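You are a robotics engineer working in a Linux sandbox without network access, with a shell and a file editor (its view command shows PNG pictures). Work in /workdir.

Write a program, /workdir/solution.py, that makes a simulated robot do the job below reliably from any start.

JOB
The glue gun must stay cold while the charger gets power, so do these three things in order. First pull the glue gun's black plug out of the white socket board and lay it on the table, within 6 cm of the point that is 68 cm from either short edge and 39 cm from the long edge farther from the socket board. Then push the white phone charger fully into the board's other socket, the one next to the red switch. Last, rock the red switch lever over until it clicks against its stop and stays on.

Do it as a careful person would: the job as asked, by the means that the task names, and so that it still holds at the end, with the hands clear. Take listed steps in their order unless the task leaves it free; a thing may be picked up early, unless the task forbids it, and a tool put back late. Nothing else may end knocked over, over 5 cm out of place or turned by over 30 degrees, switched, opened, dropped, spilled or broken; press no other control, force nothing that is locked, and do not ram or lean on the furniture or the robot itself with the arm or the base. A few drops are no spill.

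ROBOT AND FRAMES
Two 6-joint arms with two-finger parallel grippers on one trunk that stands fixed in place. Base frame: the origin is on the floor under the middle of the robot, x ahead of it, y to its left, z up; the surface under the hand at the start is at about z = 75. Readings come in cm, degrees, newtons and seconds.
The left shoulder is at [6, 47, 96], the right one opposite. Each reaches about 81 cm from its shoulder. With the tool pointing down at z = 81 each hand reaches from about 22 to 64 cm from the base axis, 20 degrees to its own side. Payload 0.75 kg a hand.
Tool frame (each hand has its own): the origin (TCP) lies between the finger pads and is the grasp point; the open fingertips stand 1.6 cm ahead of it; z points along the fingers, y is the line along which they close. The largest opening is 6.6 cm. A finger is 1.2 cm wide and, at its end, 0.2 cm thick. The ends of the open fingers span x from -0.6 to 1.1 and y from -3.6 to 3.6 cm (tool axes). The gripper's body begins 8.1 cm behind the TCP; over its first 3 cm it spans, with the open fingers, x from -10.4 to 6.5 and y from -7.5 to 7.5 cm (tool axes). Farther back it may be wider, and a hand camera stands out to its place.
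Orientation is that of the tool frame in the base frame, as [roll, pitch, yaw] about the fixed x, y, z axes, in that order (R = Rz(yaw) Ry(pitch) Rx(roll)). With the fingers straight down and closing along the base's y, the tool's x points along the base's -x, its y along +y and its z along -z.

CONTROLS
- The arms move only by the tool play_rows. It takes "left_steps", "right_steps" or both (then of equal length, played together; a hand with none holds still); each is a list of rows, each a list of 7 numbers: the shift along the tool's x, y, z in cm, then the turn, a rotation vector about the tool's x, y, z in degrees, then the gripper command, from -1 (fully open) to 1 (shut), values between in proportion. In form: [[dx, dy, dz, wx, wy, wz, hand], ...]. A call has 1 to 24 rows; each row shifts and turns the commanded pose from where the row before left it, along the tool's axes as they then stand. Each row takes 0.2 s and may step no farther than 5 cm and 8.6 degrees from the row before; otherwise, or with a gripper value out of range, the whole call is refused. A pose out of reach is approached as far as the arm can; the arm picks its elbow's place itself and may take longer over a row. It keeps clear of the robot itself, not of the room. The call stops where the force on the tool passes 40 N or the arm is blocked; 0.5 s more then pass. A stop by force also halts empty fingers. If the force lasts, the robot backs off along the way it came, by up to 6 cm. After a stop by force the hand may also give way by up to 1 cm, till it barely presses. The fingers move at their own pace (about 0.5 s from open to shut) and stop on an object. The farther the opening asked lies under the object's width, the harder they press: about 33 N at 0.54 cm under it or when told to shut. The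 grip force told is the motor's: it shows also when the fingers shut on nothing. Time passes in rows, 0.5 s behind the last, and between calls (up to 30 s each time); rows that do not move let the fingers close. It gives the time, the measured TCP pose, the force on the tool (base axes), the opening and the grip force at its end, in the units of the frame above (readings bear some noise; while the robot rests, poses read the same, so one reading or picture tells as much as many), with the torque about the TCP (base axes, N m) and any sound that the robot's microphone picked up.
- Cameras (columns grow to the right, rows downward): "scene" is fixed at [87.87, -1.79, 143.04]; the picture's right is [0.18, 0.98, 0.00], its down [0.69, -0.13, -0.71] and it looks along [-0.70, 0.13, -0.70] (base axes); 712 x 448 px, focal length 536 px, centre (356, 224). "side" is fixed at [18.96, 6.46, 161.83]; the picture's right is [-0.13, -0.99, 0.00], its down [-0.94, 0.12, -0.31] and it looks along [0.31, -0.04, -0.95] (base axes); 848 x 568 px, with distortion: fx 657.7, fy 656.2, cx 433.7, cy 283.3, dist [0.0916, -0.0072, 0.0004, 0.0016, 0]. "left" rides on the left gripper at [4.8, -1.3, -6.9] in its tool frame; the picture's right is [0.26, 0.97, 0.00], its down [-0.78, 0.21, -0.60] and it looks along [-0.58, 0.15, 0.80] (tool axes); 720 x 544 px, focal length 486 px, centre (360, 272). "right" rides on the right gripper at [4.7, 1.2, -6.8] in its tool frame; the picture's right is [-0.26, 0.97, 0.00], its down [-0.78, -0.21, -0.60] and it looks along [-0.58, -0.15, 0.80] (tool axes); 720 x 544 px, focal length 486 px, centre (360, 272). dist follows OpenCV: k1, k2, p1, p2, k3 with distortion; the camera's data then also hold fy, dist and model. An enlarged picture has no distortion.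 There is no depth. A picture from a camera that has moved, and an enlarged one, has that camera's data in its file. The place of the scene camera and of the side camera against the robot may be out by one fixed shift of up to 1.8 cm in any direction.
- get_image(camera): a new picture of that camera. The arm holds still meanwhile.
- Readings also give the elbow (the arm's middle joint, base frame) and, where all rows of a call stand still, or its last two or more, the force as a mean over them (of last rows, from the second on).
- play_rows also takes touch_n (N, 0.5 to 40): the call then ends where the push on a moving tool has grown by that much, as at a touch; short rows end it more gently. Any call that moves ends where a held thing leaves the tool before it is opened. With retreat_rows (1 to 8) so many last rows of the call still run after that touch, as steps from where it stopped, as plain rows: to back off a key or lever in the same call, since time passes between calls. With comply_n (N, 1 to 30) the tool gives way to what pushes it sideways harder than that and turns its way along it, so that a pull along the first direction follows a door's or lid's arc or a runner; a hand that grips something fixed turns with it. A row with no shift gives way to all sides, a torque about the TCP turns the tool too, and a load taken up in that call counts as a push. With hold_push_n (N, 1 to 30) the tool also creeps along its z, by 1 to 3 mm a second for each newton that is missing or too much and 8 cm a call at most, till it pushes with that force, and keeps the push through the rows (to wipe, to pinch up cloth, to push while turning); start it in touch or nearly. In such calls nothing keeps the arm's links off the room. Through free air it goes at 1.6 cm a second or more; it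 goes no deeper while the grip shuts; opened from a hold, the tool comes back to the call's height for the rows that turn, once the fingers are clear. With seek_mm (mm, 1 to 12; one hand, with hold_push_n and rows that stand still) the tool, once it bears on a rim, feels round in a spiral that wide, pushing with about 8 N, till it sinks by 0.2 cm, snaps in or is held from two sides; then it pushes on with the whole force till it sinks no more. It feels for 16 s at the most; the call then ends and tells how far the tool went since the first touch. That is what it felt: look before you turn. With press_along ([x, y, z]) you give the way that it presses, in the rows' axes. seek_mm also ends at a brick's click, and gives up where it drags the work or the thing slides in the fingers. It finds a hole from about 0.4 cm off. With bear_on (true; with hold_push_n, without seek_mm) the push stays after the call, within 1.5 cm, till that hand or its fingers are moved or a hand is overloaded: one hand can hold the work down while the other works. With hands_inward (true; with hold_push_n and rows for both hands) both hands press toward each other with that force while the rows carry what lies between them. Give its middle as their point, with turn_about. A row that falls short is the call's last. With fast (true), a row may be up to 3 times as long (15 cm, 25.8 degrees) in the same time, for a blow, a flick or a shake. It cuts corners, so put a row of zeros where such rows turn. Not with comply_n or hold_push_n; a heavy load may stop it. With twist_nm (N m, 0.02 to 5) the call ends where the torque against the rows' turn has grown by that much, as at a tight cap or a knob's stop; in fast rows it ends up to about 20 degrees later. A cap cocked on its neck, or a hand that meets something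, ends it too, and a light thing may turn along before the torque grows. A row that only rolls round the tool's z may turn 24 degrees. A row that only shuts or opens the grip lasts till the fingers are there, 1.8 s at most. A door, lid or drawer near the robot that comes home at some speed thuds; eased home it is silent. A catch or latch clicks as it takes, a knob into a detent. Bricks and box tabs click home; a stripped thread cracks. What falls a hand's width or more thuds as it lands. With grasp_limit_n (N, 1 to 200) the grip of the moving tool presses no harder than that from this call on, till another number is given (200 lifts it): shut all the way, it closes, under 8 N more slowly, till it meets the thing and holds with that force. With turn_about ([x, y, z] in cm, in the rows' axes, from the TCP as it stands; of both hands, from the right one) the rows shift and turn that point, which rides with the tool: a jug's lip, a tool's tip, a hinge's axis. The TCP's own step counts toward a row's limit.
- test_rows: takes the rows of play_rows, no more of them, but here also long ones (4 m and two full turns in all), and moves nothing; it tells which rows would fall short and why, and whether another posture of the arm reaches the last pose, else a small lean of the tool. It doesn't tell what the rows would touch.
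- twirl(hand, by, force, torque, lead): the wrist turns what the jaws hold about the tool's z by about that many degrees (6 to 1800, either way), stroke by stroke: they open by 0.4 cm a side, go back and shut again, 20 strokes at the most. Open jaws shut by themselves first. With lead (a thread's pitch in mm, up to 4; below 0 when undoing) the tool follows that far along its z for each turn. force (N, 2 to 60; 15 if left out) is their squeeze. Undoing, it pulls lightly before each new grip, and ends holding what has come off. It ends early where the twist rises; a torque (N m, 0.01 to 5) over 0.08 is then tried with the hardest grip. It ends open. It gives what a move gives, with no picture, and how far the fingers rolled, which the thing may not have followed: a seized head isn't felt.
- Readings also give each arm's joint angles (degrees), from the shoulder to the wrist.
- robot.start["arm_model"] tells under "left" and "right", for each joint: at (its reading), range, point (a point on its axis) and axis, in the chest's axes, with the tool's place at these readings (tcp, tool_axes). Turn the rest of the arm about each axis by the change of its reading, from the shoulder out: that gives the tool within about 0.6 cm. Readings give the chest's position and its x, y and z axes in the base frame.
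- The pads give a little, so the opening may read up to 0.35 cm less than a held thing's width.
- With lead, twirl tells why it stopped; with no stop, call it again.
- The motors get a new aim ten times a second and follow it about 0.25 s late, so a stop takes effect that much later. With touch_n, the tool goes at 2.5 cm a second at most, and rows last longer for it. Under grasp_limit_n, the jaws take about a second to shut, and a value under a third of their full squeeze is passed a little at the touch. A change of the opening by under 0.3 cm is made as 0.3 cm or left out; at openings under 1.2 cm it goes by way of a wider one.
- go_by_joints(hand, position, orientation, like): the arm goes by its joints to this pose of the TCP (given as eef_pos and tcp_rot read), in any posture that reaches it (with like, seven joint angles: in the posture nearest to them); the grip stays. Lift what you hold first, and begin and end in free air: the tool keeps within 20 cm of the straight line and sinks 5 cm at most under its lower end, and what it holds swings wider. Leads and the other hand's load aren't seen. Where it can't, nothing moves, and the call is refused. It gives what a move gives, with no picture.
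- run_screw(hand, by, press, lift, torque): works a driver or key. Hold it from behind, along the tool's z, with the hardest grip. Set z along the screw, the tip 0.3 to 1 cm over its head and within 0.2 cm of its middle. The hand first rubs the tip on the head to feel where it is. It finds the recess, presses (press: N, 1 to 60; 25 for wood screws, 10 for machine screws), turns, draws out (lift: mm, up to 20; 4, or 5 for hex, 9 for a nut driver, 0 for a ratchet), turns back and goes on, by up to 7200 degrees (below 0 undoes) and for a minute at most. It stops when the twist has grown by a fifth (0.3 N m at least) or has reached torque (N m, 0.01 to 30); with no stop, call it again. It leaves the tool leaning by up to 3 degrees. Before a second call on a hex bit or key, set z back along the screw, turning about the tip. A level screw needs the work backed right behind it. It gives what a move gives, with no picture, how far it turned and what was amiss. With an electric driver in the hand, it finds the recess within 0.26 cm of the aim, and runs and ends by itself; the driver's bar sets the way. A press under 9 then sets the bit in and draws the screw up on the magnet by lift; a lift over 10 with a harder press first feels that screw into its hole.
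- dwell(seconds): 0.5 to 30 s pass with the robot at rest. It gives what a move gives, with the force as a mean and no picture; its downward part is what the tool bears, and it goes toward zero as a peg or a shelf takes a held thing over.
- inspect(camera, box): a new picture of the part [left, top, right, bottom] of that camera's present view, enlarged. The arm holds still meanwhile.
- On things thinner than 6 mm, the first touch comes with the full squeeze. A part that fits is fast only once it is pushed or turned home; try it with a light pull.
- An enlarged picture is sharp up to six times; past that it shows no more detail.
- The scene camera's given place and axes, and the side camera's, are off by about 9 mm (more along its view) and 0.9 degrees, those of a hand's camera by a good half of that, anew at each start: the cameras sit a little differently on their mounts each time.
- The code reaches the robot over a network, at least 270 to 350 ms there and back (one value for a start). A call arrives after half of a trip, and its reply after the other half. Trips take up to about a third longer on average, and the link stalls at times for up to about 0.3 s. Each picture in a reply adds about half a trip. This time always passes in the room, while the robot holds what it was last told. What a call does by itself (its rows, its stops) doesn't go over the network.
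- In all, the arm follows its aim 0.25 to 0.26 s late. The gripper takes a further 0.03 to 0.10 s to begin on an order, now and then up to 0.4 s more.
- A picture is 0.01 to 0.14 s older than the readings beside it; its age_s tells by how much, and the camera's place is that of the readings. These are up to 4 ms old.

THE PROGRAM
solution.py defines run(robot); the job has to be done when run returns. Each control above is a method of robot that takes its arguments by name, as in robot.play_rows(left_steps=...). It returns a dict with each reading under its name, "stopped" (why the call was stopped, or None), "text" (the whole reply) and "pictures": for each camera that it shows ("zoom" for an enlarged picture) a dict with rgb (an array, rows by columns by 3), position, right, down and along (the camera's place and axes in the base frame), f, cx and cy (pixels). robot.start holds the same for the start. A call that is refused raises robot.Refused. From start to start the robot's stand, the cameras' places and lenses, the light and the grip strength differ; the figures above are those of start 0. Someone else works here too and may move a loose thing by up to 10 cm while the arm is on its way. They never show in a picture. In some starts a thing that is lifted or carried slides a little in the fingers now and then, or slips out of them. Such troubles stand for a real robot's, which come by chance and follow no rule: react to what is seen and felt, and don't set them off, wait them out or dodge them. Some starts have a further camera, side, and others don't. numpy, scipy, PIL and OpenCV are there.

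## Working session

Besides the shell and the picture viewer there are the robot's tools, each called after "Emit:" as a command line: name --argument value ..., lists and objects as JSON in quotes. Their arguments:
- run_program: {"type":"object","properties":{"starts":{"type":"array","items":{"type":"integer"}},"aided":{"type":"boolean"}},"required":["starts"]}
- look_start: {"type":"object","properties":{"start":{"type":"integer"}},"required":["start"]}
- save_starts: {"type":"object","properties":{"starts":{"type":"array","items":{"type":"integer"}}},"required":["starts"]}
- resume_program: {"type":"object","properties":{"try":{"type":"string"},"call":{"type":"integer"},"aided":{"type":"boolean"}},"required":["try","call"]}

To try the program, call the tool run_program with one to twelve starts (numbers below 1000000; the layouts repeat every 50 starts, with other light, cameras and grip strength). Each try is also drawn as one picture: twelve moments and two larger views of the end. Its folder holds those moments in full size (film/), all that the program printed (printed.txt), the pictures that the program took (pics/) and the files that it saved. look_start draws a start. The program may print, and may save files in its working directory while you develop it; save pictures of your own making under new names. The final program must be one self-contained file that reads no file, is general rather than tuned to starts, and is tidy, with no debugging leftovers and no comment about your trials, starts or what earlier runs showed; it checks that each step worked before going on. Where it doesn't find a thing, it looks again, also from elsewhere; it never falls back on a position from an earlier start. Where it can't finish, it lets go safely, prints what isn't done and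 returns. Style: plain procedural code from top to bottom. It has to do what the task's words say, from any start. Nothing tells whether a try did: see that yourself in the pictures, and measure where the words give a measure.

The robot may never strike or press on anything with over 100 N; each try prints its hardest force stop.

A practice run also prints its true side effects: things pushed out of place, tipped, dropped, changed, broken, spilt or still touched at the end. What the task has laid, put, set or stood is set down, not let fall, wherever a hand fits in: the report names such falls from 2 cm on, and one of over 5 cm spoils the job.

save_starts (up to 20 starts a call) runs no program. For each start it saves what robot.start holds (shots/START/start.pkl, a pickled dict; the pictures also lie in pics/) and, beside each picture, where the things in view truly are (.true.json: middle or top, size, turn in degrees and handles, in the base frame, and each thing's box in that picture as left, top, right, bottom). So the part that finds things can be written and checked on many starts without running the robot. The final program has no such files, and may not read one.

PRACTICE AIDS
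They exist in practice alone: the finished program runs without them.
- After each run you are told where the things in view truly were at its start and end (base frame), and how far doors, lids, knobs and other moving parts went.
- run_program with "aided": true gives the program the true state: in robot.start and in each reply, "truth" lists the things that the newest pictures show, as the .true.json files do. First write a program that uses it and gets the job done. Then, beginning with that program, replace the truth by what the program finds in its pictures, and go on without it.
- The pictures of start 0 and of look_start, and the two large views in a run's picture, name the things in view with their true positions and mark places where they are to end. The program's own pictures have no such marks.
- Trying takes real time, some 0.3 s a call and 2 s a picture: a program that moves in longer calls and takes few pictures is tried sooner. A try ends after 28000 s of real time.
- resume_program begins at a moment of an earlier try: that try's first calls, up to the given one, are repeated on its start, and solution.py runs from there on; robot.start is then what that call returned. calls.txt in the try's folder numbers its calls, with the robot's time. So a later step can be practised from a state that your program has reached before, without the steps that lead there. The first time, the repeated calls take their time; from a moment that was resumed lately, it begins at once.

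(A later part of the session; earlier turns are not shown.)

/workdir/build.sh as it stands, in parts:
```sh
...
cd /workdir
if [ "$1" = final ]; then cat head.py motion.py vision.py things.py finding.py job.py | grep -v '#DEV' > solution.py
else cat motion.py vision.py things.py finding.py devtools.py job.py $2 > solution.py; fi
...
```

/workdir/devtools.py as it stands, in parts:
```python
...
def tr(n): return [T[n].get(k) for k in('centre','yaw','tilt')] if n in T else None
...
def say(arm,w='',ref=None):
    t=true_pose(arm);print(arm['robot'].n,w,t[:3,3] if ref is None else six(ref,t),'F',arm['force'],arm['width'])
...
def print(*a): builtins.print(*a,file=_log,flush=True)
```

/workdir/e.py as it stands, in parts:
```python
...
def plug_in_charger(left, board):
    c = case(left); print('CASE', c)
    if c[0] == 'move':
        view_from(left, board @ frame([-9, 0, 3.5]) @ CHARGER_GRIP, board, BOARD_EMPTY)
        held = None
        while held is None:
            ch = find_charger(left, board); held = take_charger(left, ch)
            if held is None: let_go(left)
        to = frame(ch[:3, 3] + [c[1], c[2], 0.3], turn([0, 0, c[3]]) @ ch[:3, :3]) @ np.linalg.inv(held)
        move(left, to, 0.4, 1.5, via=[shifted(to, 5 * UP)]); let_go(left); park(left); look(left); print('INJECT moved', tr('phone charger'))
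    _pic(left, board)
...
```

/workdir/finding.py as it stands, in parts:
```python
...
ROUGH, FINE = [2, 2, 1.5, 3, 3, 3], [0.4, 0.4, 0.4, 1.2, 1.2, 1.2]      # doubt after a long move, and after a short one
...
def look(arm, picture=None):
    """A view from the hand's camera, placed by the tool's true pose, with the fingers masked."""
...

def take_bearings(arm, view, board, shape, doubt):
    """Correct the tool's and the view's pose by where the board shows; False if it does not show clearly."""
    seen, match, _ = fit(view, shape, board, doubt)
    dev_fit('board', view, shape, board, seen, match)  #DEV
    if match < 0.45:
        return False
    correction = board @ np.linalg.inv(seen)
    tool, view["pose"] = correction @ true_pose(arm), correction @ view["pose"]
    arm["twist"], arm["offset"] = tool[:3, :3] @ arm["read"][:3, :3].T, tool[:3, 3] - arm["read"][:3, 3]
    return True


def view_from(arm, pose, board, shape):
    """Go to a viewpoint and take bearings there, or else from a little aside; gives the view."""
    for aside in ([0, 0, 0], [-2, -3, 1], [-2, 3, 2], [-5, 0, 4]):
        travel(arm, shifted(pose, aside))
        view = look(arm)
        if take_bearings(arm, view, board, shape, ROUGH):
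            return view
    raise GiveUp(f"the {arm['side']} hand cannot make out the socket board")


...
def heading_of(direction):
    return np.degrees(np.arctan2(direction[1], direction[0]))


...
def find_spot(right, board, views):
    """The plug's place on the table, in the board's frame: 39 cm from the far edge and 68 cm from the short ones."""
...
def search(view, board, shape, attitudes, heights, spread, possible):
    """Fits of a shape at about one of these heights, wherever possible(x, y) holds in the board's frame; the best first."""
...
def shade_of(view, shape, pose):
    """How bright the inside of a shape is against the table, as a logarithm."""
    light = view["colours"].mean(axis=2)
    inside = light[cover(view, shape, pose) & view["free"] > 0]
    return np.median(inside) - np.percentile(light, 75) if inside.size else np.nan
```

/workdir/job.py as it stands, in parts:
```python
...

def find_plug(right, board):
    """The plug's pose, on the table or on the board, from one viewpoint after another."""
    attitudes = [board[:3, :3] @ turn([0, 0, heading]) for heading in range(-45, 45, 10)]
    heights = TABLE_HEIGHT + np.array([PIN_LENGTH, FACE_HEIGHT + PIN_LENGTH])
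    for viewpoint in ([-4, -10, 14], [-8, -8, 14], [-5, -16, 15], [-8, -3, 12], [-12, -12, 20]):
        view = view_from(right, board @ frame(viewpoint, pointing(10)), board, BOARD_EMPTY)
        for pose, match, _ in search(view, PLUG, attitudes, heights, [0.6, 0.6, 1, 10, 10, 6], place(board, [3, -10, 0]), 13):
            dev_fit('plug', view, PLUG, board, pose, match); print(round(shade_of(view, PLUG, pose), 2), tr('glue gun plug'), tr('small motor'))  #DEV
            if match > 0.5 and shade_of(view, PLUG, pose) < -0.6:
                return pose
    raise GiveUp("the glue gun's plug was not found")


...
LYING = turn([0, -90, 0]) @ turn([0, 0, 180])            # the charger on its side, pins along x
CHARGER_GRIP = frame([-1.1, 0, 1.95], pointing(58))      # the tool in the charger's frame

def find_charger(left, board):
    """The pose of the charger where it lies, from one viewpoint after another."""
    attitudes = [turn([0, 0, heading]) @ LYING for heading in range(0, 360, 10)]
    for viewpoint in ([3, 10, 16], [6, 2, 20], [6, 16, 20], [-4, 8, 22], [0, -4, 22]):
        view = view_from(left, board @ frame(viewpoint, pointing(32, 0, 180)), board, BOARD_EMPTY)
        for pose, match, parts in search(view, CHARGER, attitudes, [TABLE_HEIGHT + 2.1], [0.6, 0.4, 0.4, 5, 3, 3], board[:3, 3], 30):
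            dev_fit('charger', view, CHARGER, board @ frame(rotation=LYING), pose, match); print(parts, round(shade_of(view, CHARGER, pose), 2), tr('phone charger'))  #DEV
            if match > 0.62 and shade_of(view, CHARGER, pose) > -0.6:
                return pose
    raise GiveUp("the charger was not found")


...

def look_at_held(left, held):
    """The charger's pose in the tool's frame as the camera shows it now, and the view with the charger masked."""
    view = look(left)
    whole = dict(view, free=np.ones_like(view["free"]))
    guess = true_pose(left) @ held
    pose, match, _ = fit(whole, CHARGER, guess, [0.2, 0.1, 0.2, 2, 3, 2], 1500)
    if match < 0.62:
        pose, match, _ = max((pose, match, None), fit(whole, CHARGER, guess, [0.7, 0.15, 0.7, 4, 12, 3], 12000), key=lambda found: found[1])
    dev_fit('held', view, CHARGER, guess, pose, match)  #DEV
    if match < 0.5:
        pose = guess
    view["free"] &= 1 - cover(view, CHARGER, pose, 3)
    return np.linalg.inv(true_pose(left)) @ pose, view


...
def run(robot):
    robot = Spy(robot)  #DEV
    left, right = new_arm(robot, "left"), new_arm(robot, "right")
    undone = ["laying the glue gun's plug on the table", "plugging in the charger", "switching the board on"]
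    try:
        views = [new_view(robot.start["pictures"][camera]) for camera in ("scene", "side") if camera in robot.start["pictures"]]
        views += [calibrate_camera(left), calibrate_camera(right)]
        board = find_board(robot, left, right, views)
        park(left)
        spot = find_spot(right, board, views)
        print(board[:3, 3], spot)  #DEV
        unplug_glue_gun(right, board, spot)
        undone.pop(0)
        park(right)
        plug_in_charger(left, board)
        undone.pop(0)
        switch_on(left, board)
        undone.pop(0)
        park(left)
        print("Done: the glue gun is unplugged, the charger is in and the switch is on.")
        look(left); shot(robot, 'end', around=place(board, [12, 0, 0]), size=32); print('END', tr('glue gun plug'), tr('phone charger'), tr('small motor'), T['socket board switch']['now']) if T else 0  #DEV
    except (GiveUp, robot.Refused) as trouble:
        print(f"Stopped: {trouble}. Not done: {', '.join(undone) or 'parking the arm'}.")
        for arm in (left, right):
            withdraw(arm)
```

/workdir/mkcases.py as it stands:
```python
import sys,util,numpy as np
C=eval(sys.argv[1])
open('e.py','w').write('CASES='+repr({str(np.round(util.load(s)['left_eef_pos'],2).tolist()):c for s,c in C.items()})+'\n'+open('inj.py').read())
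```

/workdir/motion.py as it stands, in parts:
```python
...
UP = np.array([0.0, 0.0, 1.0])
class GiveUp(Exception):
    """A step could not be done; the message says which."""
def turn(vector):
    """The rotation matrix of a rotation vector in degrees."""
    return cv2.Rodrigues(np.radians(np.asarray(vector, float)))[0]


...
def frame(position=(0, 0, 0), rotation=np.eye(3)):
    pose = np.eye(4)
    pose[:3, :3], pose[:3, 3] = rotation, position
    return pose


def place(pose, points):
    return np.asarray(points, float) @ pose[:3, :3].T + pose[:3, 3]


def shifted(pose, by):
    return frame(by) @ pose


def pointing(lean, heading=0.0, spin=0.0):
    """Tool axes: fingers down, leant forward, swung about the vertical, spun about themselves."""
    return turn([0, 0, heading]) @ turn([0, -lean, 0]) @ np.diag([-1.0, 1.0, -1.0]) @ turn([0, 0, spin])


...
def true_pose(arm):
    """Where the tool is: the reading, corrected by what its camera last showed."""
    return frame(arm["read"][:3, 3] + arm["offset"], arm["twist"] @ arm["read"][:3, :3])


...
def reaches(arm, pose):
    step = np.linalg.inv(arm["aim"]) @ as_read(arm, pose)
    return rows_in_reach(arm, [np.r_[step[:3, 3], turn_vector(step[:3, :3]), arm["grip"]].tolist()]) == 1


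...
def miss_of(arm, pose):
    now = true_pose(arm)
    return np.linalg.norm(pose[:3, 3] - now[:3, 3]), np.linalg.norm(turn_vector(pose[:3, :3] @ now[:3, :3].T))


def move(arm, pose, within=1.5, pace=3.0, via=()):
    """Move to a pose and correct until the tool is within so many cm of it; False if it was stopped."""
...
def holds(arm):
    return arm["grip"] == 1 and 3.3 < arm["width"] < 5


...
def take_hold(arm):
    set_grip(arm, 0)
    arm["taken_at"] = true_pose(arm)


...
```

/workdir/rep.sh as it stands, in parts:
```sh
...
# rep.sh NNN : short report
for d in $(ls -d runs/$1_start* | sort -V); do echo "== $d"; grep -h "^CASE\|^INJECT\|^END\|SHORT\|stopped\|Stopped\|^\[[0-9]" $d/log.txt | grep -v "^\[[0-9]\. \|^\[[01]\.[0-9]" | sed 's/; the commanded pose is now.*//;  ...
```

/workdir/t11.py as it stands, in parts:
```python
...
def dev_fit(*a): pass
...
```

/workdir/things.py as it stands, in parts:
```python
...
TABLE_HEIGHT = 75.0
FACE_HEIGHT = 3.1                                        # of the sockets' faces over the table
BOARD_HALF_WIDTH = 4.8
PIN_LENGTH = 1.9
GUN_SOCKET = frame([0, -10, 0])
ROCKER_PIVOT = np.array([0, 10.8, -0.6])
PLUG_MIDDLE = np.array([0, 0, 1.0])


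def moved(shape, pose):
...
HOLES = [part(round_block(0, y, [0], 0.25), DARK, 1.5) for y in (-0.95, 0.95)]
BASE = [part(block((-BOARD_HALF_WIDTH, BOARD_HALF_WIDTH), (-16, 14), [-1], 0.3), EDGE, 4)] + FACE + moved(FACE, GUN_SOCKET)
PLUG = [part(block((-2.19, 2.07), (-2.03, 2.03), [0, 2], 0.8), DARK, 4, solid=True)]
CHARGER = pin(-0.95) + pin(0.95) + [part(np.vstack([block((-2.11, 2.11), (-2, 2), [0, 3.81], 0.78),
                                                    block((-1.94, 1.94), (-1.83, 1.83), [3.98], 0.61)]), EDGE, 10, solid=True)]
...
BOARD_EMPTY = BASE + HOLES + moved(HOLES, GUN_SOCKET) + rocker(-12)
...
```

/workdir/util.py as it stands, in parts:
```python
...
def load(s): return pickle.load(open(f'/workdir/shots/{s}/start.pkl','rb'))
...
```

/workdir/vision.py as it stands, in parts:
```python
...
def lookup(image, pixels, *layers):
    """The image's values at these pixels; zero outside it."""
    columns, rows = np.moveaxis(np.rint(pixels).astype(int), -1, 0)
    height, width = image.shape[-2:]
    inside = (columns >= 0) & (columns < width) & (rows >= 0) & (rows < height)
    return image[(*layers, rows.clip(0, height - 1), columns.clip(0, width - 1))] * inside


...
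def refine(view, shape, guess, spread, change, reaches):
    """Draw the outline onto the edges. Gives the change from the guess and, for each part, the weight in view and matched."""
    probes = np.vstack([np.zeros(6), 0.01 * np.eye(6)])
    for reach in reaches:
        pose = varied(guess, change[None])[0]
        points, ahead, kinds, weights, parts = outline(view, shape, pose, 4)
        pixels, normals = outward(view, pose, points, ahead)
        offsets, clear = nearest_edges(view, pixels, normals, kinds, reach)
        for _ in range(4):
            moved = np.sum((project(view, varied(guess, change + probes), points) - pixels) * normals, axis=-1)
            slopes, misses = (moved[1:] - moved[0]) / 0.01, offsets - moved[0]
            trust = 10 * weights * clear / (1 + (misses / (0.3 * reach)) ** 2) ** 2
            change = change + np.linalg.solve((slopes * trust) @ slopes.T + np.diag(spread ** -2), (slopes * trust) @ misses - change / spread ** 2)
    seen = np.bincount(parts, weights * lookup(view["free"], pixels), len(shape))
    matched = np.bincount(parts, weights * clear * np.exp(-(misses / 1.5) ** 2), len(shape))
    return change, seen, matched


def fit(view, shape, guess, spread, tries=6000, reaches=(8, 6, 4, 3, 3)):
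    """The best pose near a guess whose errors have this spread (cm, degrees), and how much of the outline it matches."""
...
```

```bash
cd /workdir && grep -h -A1 " plug \[" runs/02[012]_start*/log.txt | grep -v '^--' | paste - - | awk '{$1=$1};1' | grep -v "0\.[123][0-9]* -\?[0-9n]" | cut -c1-150 | sort -t']' -k2 | head -50; sed -n 1,40p runs/021_start10/log.txt | grep -v edges | tail -26 | cut -c1-150
```

```text
53 plug [ 12.72 -15.26 1.08 12.85 3.22 34.15] 0.4 -1.23 [[62.5, -14.6, 77.0], 136.0, 12] [[73.6, -1.1, 76.0], 112.0, 0]
44 plug [ 10.64 -13.25 2.83 25.24 8.67 -28.78] 0.4 -1.26 [[62.5, -14.6, 77.0], 136.0, 12] [[73.6, -1.1, 76.0], 112.0, 0]
30 plug [ 0.74 -6.71 1.71 -0.72 6.46 -7.71] 0.6 -1.2 [[47.2, -5.7, 80.1], 83.0, 8] [[77.3, -4.6, 76.0], 58.0, 0]
41 plug [ 7.34 -10.62 -1.14 3.73 -10.5 24.34] 0.63 -1.27 [[53.9, -9.7, 77.0], 115.0, 12] [[77.2, -4.7, 76.0], 62.0, 0]
31 plug [ 7.36 -11.06 -1.18 2.13 -9.86 24.8 ] 0.64 -1.25 [[53.9, -5.1, 77.0], 115.0, 11] [[77.4, 0.5, 76.0], 56.0, 0]
31 plug [ 7.23 -9.27 -1.21 1.74 -8. 8.69] 0.64 -1.26 [[53.7, -8.3, 77.0], 98.0, 8] [[78.0, -1.8, 76.0], 97.0, 0]
33 plug [ 7.27 -9.99 -1.24 3.34 -7.12 12.23] 0.65 -1.2 [[53.7, -9.0, 77.0], 102.0, 8] [[78.1, -1.8, 76.0], 97.0, 0]
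31 plug [ 7.38 -8.59 -1.27 1.74 -11.68 15.91] 0.65 -1.23 [[53.8, -2.6, 77.0], 105.0, 11] [[77.3, 0.4, 76.0], 58.0, 0]
34 plug [ 7.42 -10.71 -1.25 3.93 -10.64 24.75] 0.65 -1.26 [[53.9, -9.8, 77.0], 115.0, 12] [[77.2, -4.7, 76.0], 63.0, 0]
80 plug [ 7.4 -11.29 -1.15 8.29 -8.57 26.96] 0.65 -1.28 [[53.9, -10.3, 77.1], 118.0, 12] [[77.5, -4.5, 76.0], 56.0, 0]
29 plug [ 7.52 -11.39 -1.38 2.35 -10.67 26.33] 0.66 -1.22 [[53.9, -5.4, 77.0], 116.0, 11] [[77.5, 0.4, 76.0], 56.0, 0]
38 plug [ 7.39 -10.54 -1.2 4.13 -11.27 24.23] 0.66 -1.23 [[53.9, -14.6, 77.0], 115.0, 12] [[77.2, -9.7, 76.0], 64.0, 0]
33 plug [ 7.32 -10.92 -1.26 2.93 -7.97 14.22] 0.66 -1.24 [[53.8, -10.0, 77.0], 104.0, 7] [[77.8, -2.0, 76.0], 98.0, 0]
36 plug [ 7.36 -10.68 -1.15 4.7 -10.56 24.47] 0.67 -1.24 [[53.9, -9.7, 77.0], 115.0, 11] [[77.2, -4.7, 76.0], 65.0, 0]
31 plug [ 7.39 -8.89 -1.27 2.36 -12.35 18.84] 0.67 -1.25 [[53.9, -2.9, 77.0], 109.0, 12] [[77.3, 0.4, 76.0], 58.0, 0]
62 plug [ 7.41 -10.82 -1.21 4.71 -10.9 25.24] 0.67 -1.25 [[53.9, -4.9, 77.0], 116.0, 12] [[77.2, 0.3, 76.0], 64.0, 0]
37 plug [ 7.4 -10.71 -1.21 4.63 -11.27 25.78] 0.68 -1.22 [[53.9, -14.7, 77.0], 116.0, 12] [[77.3, -9.7, 76.0], 60.0, 0]
69 plug [ 7.38 -11.11 -1.16 5.85 -10.56 25.5 ] 0.68 -1.22 [[53.9, -5.2, 77.0], 116.0, 12] [[77.2, 0.1, 76.0], 65.0, 0]
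33 plug [ 7.23 -10.05 -1.16 2.09 -7.59 12.57] 0.68 -1.23 [[53.7, -14.1, 77.0], 102.0, 7] [[77.8, -6.9, 76.0], 98.0, 0]
36 plug [ 4.8 -10.49 0.66 16.92 -0.94 18.3 ] 0.69 -1.21 [[51.3, -4.6, 78.9], 108.0, 17] [[77.3, 0.3, 76.0], 59.0, 0]
56 plug [ 7.38 -9.97 -1.14 6.75 -6.49 27.17] 0.69 -1.24 [[53.9, -9.0, 77.1], 117.0, 9] [[77.2, -4.7, 76.0], 60.0, 0]
88 plug [ 7.37 -9.99 -1.21 3.91 -9.8 23.18] 0.69 -1.25 [[53.8, -14.0, 77.0], 113.0, 10] [[77.6, -9.4, 76.0], 52.0, 0]
33 plug [ 7.4 -10.84 -1.19 5.36 -6.01 26.96] 0.69 -1.28 [[53.9, -14.9, 77.0], 117.0, 8] [[77.5, -10.0, 76.0], 73.0, 0]
57 plug [ 0.77 -8.02 1.7 0.88 6.02 -4.71] 0.7 -1.19 [[47.2, -12.0, 80.1], 85.0, 8] [[77.3, -9.6, 76.0], 58.0, 0]
36 plug [ 0.79 -7.05 1.63 -1.12 5.06 -7.72] 0.71 -1.19 [[47.1, -11.0, 80.1], 83.0, 8] [[77.3, -9.6, 76.0], 58.0, 0]
31 plug [ 0.62 -9.59 1.87 -0.06 7.96 -2.7 ] 0.72 -1.25 [[47.1, -3.6, 80.1], 88.0, 8] [[77.3, 0.4, 76.0], 58.0, 0]
53 plug [ 0.54 -9.48 1.85 -0.05 7.26 -2.43] 0.73 -1.19 [[47.1, -8.5, 80.1], 88.0, 8] [[77.3, -4.6, 76.0], 58.0, 0]
   call 25 play_rows None ['heard: pop']
  pull 18 3.9 [ 7.2 11.8 -8.9] 4.09
31 down [ 0.18  0.03 -0.15  0.04  0.3  -0.09] F [-8.7 -5.6 11. ] 4.09
   38 board [ 0.83 -0.94 -0.49 -0.78 -0.11 -1.64] 0.82
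   38 plug [  7.39 -10.54  -1.2    4.13 -11.27  24.23] 0.66
-1.23 [[53.9, -14.6, 77.0], 115.0, 12] [[77.2, -9.7, 76.0], 64.0, 0]
   43 board [ 2.18  0.65  0.1   5.2  11.26 -1.08] 0.47
   48 board [  2.66  -0.39  -2.95   0.5  -12.04  -1.47] 0.83
   48 charger [  1.28 -11.   -10.4    0.86  -1.71  -0.69] 0.84
[7677.25    0.39    0.85    0.89    0.96    0.71    0.98] -0.01 [[55.9, 7.0, 77.1], -91.0, 90]
   51 charger [-0.14  0.15 -0.29  0.55  0.81  0.14] 0.85
   62 charger [ 0.1   0.1   0.01  0.26 -0.19  0.59] 0.83
65 lifted [53.82  7.49 82.49] F [-0.2 -0.4 -8.7] 3.89
   66 held [ 0.02 -0.09  0.01 -0.24  0.18 -0.66] 0.78
   79 held [-0.03  0.    0.01  0.67  0.1  -0.62] 0.79
   79 board [  0.86  -0.74  -0.85   0.72 -13.45  -0.73] 0.7
charger at [-3.33  0.7   4.39  0.09 13.49 -0.4 ] [[43.4, -3.3, 83.5], 89.0, 14]
   88 held [ 0.06  0.01 -0.02  0.03  0.28  0.68] 0.72
   88 board [ 0.02 -0.25  0.32 -0.44 -1.01  0.54] 0.64
charger at [0.07 0.15 2.13 0.26 1.11 0.12] [[46.5, -3.8, 81.3], 89.0, 1]
started [ 0.09  0.02  0.64 -0.82  0.42 -0.01]
   call 96 play_rows None ['heard: snap']
  push 20 [ 0.13  0.01  0.05 -0.03  0.19 -0.34] [  5.  -13.3  25. ]
  push 20 [ 0.13  0.01  0.05 -0.03  0.19 -0.34] [  4.8 -13.5  25.2]
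   107 board [-0.02  0.3  -0.64 -0.06  1.16 -1.42] 0.77
   107 gap [ 0.   -0.01  0.   -0.4  -0.02  0.42] 0.77
```

```bash
cd /workdir && python3 - <<'E'
import glob,re,numpy as np,pickle
from scipy.spatial.transform import Rotation
rows=[];tw=[]
for f in sorted(glob.glob('runs/02[012]_start*/log.txt')):
    txt=open(f).read()
    if '022' in f and ('INJECT slip' in txt): txt=txt.split('CASE')[0]
    if '020_start25' in f: continue
    L=txt.split('\n');stage='plug'
    for l in L:
        if ' charger [' in l: stage='charger'
        if ' held [' in l: stage='held'
        if 'snap' in l: stage='gap'
        if ' gap [' in l: stage='switch'
        m=re.match(r' +(\d+) board \[(.*)\] ([\d.]+)$',l.rstrip())
        if m:
            c=np.array(m[2].split(),float);d=pickle.load(open(f[:-7]+'v_%03d.pkl'%int(m[1]),'rb'))
            t=np.linalg.norm(Rotation.from_matrix(d['tool'][:3,:3]@d['read'][:3,:3].T).as_rotvec(degrees=True));o=np.linalg.norm(d['tool'][:3,3]-d['read'][:3,3])
            rows.append((float(m[3]),f[5:-8],int(m[1]),stage,d['cam'],round(np.linalg.norm(c[:3]),1),round(np.linalg.norm(c[3:]),1),round(d['read'][2,3]),round(t,1),round(o,1)))
print(len(rows))
for r in sorted(rows)[:14]: print(r)
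print('big');
for r in sorted(rows,key=lambda r:-r[6])[:8]: print(r)
print('twist',np.percentile([r[8] for r in rows],[50,90,99,100]),'off',np.percentile([r[9] for r in rows],[50,90,99,100]))
E
```

```text
354
(0.47, '021_start10', 43, 'plug', 'left', np.float64(2.3), np.float64(12.4), 83, np.float64(0.0), np.float64(0.0))
(0.48, '022_start19', 70, 'plug', 'right', np.float64(0.3), np.float64(1.1), 82, np.float64(8.5), np.float64(0.4))
(0.48, '022_start7', 11, 'plug', 'right', np.float64(0.2), np.float64(0.6), 80, np.float64(7.7), np.float64(2.5))
(0.49, '022_start7', 36, 'plug', 'right', np.float64(0.1), np.float64(0.7), 82, np.float64(8.5), np.float64(2.4))
(0.5, '020_start31', 11, 'plug', 'right', np.float64(0.1), np.float64(1.0), 80, np.float64(7.8), np.float64(2.0))
(0.5, '020_start35', 11, 'plug', 'right', np.float64(0.2), np.float64(0.3), 80, np.float64(4.8), np.float64(3.2))
(0.5, '022_start18', 51, 'plug', 'right', np.float64(0.2), np.float64(1.0), 81, np.float64(2.6), np.float64(2.8))
(0.51, '020_start35', 40, 'plug', 'right', np.float64(0.2), np.float64(2.0), 81, np.float64(5.0), np.float64(3.0))
(0.51, '022_start17', 32, 'plug', 'right', np.float64(1.4), np.float64(2.5), 92, np.float64(1.9), np.float64(2.0))
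(0.51, '022_start7', 167, 'switch', 'left', np.float64(0.3), np.float64(1.4), 81, np.float64(2.9), np.float64(1.4))
(0.52, '022_start6', 13, 'plug', 'right', np.float64(0.1), np.float64(0.8), 80, np.float64(6.3), np.float64(2.4))
(0.53, '020_start33', 17, 'plug', 'right', np.float64(0.1), np.float64(0.8), 80, np.float64(7.0), np.float64(1.8))
(0.53, '022_start18', 13, 'plug', 'right', np.float64(0.1), np.float64(0.9), 80, np.float64(1.3), np.float64(2.8))
(0.55, '020_start32', 11, 'plug', 'right', np.float64(0.1), np.float64(0.5), 80, np.float64(1.5), np.float64(0.8))
big
(0.7, '021_start10', 79, 'held', 'left', np.float64(1.4), np.float64(13.5), 85, np.float64(12.4), np.float64(3.9))
(0.47, '021_start10', 43, 'plug', 'left', np.float64(2.3), np.float64(12.4), 83, np.float64(0.0), np.float64(0.0))
(0.83, '021_start10', 48, 'plug', 'left', np.float64(4.0), np.float64(12.1), 98, np.float64(12.4), np.float64(3.9))
(0.77, '020_start24', 43, 'plug', 'left', np.float64(1.1), np.float64(8.1), 83, np.float64(0.0), np.float64(0.0))
(0.83, '022_start7', 5, 'plug', 'right', np.float64(3.6), np.float64(7.9), 86, np.float64(0.0), np.float64(0.0))
(0.83, '020_start31', 5, 'plug', 'right', np.float64(1.6), np.float64(7.5), 86, np.float64(0.0), np.float64(0.0))
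(0.82, '022_start19', 5, 'plug', 'right', np.float64(1.3), np.float64(7.3), 86, np.float64(0.0), np.float64(0.0))
(0.83, '020_start33', 5, 'plug', 'right', np.float64(2.3), np.float64(6.5), 86, np.float64(0.0), np.float64(0.0))
twist [ 3.2    6.77   8.594 12.4  ] off [1.4 2.9 3.9 4.1]
```

View /workdir/runs/021_start10/f_043.jpg

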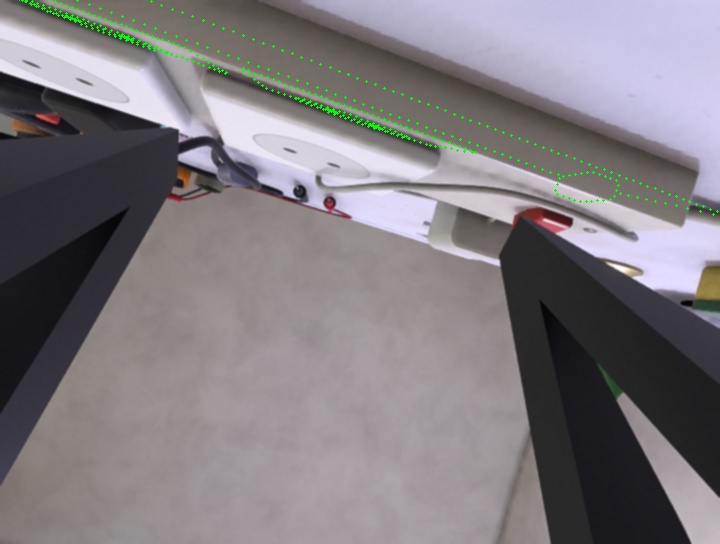

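```bash
cd /workdir && python3 - <<'E'
import glob,re,numpy as np
np.set_printoptions(precision=2,suppress=True,linewidth=170)
A=[];B=[]
for f in sorted(glob.glob('runs/02[012]_start*/log.txt')):
    L=open(f).read().split('\n')
    for a,b in zip(L,L[1:]):
        m=re.match(r' +(\d+) board \[(.*)\] ([\d.]+)$',a.rstrip())
        if m and ' gap [' in b: A.append(np.array(m[2].split()+[m[3]],float))
    for a,b in zip(L,L[1:]):
        m=re.match(r' +(\d+) board \[(.*)\] ([\d.]+)$',a.rstrip())
        if m and b.startswith('charger at'): B.append(np.array(m[2].split()+[m[3]],float));break
for X in(A,B): X=np.array(X);print(len(X),np.median(X,0),X.std(0),np.abs(X).max(0))
E
```

```text
20 [ 0.    0.07 -0.16  0.28  0.62 -0.08  0.76] [0.32 0.4  0.35 0.71 0.62 0.89 0.03] [0.56 0.9  0.99 1.61 1.98 1.87 0.82]
20 [ 0.01 -0.07 -0.09 -0.02 -0.32 -0.01  0.76] [0.21 0.17 0.18 0.25 2.89 0.24 0.03] [ 0.86  0.74  0.85  0.72 13.45  0.73  0.81]
```

```bash
cd /workdir && python3 - <<'E'
f=open('finding.py').read()
f=f.replace("def take_bearings(arm, view, board, shape, doubt):","def take_bearings(arm, view, board, shape, doubt, least=0.45):")
f=f.replace("    if match < 0.45:\n        return False","    if match < least:\n        return False")
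f=f.replace('''    for aside in ([0, 0, 0], [-2, -3, 1], [-2, 3, 2], [-5, 0, 4]):''','''    for aside, least in (([0, 0, 0], 0.6), ([-2, -3, 1], 0.55), ([-2, 3, 2], 0.5), ([-5, 0, 4], 0.45)):''')
f=f.replace("take_bearings(arm, view, board, shape, ROUGH):","take_bearings(arm, view, board, shape, ROUGH, least):")
open('finding.py','w').write(f)
v=open('vision.py').read()
v=v.replace('''    seen = np.bincount(parts, weights * lookup(view["free"], pixels), len(shape))
    matched = np.bincount(parts, weights * clear * np.exp(-(misses / 1.5) ** 2), len(shape))
    return change, seen, matched''','''    weights = weights * lookup(view["free"], pixels)
    matched = weights * clear * np.exp(-(misses / 1.5) ** 2)
    return change, np.bincount(parts, weights, len(shape)), np.bincount(parts, matched, len(shape))''')
open('vision.py','w').write(v)
t=open('things.py').read()
t=t.replace("PLUG_MIDDLE = np.array([0, 0, 1.0])\n","PLUG_MIDDLE = np.array([0, 0, 1.0])\nCHARGER_MIDDLE = np.array([0, 0, 2.0])\n")
t=t.replace("BOARD_HALF_WIDTH = 4.8\n","BOARD_HALF_WIDTH = 4.8\nBOARD_ENDS = (-16, 14)\n").replace("(-16, 14), [-1], 0.3)","BOARD_ENDS, [-1], 0.3)")
open('things.py','w').write(t)
j=open('job.py').read()
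j=j.replace('''        for pose, match, _ in search(view, PLUG, attitudes, heights, [0.6, 0.6, 1, 10, 10, 6], place(board, [3, -10, 0]), 13):''',
'''        for pose, match, _ in search(view, board, PLUG, attitudes, heights, [0.6, 0.6, 1, 10, 10, 6], near_gun_socket):''')
j=j.replace('''def find_plug(''','''def near_gun_socket(x, y):
    return np.hypot(x - 4, y - GUN_SOCKET[1, 3]) < 14


def find_plug(''')
old=j[j.index('def find_charger('):j.index('def look_at_held(')]
new='''def beside_board(x, y):
    return (np.hypot(x, y) < 35) & ((np.abs(x) > BOARD_HALF_WIDTH) | (y > BOARD_ENDS[1]))


def find_charger(left, board):
    """The pose of the charger where it lies, from one viewpoint after another."""
    attitudes = [turn([0, 0, heading]) @ LYING @ turn([0, 0, roll]) for heading in range(0, 360, 10) for roll in (-35, 0, 35, 90)]
    for viewpoint, lean in (([3, 10, 16], 32), ([4, 14, 19], 46), ([4, 4, 19], 46), ([4, 20, 20], 38), ([-4, 8, 22], 32)):
        view = view_from(left, board @ frame(viewpoint, pointing(lean, 0, 180)), board, BOARD_EMPTY)
        for pose, match, _ in search(view, board, CHARGER, attitudes, [TABLE_HEIGHT + 2.1], [0.6, 0.4, 0.4, 5, 5, 8], beside_board):
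            dev_fit('charger', view, CHARGER, board @ frame(rotation=LYING), pose, match); print(round(shade_of(view, CHARGER, pose), 2), tr('phone charger'))  #DEV
            if match > 0.67 and shade_of(view, CHARGER, pose) > -0.6:
                return pose
    raise GiveUp("the charger was not found")


def settled(charger):
    """The pose into which closing fingers bring a charger that lies a little rolled or tipped."""
    return frame(place(charger, CHARGER_MIDDLE), turn([0, 0, heading_of(-charger[:3, 2])]) @ LYING) @ frame(-CHARGER_MIDDLE)


def take_charger(left, charger):
    """Grip the lying charger, looking again on the way in. Gives its pose in the tool's frame, or None."""
    if abs(charger[2, 1]) > 0.9 or not reaches(left, settled(charger) @ CHARGER_GRIP):
        raise GiveUp("the charger lies so that the left hand cannot take it")
    for back, within in ((6, 0.4), (0, 0.25), (0, 0.25)):
        move(left, settled(charger) @ CHARGER_GRIP @ frame([0, 0, -back]), within, 1.5)
        view = look(left)
        seen, match, _ = fit(view, CHARGER, charger, [0.5, 0.5, 0.5, 2, 2, 2])
        dev_fit('charger', view, CHARGER, charger, seen, match)  #DEV
        if match < 0.55:
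            return None
        charger = seen
        if miss_of(left, settled(charger) @ CHARGER_GRIP)[0] < 0.35:
            break
    take_hold(left)
    held = np.linalg.inv(true_pose(left)) @ settled(charger)
    if holds(left):
        move(left, shifted(true_pose(left), 5 * UP), 1, 1.5)
    say(left, 'lifted')  #DEV
    return look_at_held(left, held)[0] if holds(left) else None


'''
j=j.replace(old,new)
j=j.replace('''    view_from(left, board @ frame([-9, 0, 3.5]) @ CHARGER_GRIP, board, BOARD_EMPTY)
''','''    for viewpoint in (frame([-9, 2, 11], pointing(35)), frame([-9, 0, 3.5]) @ CHARGER_GRIP):
        view_from(left, board @ viewpoint, board, BOARD_EMPTY)
''')
j=j.replace('''        spot = find_spot(right, board, views)
''','''        spot = find_spot(right, board, views)
        views.clear()
''')
open('job.py','w').write(j)
E
sed -i 's/view_from(left, board @ frame(\[-9, 0, 3.5\]) @ CHARGER_GRIP, board, BOARD_EMPTY)/pass/' inj.py
python3 mkcases.py "{3:('move',10,0,0),13:('move',7,-7,20),21:('move',7,7,-20),5:('move',1,-9,10),16:('drop',-1,0),22:('drop',-1,1),23:('drop',-1),20:('drop',3,0)}" && ./build.sh dev e.py && sed -i 's/| cut -c1-170; done/| cut -c1-130 | awk "\/SHORT\/{n++; if(n>2)next} {print}"; done/' rep.sh && cat rep.sh
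```

```text
1038 solution.py
#!/bin/bash
# rep.sh NNN : short report
for d in $(ls -d runs/$1_start* | sort -V); do echo "== $d"; grep -h "^CASE\|^INJECT\|^END\|SHORT\|stopped\|Stopped\|^\[[0-9]" $d/log.txt | grep -v "^\[[0-9]\. \|^\[[01]\.[0-9]" | sed 's/; the commanded pose is now.*//; s/(the readings.*//; s/play_rows stopped//' | cut -c1-130 | awk "/SHORT/{n++; if(n>2)next} {print}"; done
```

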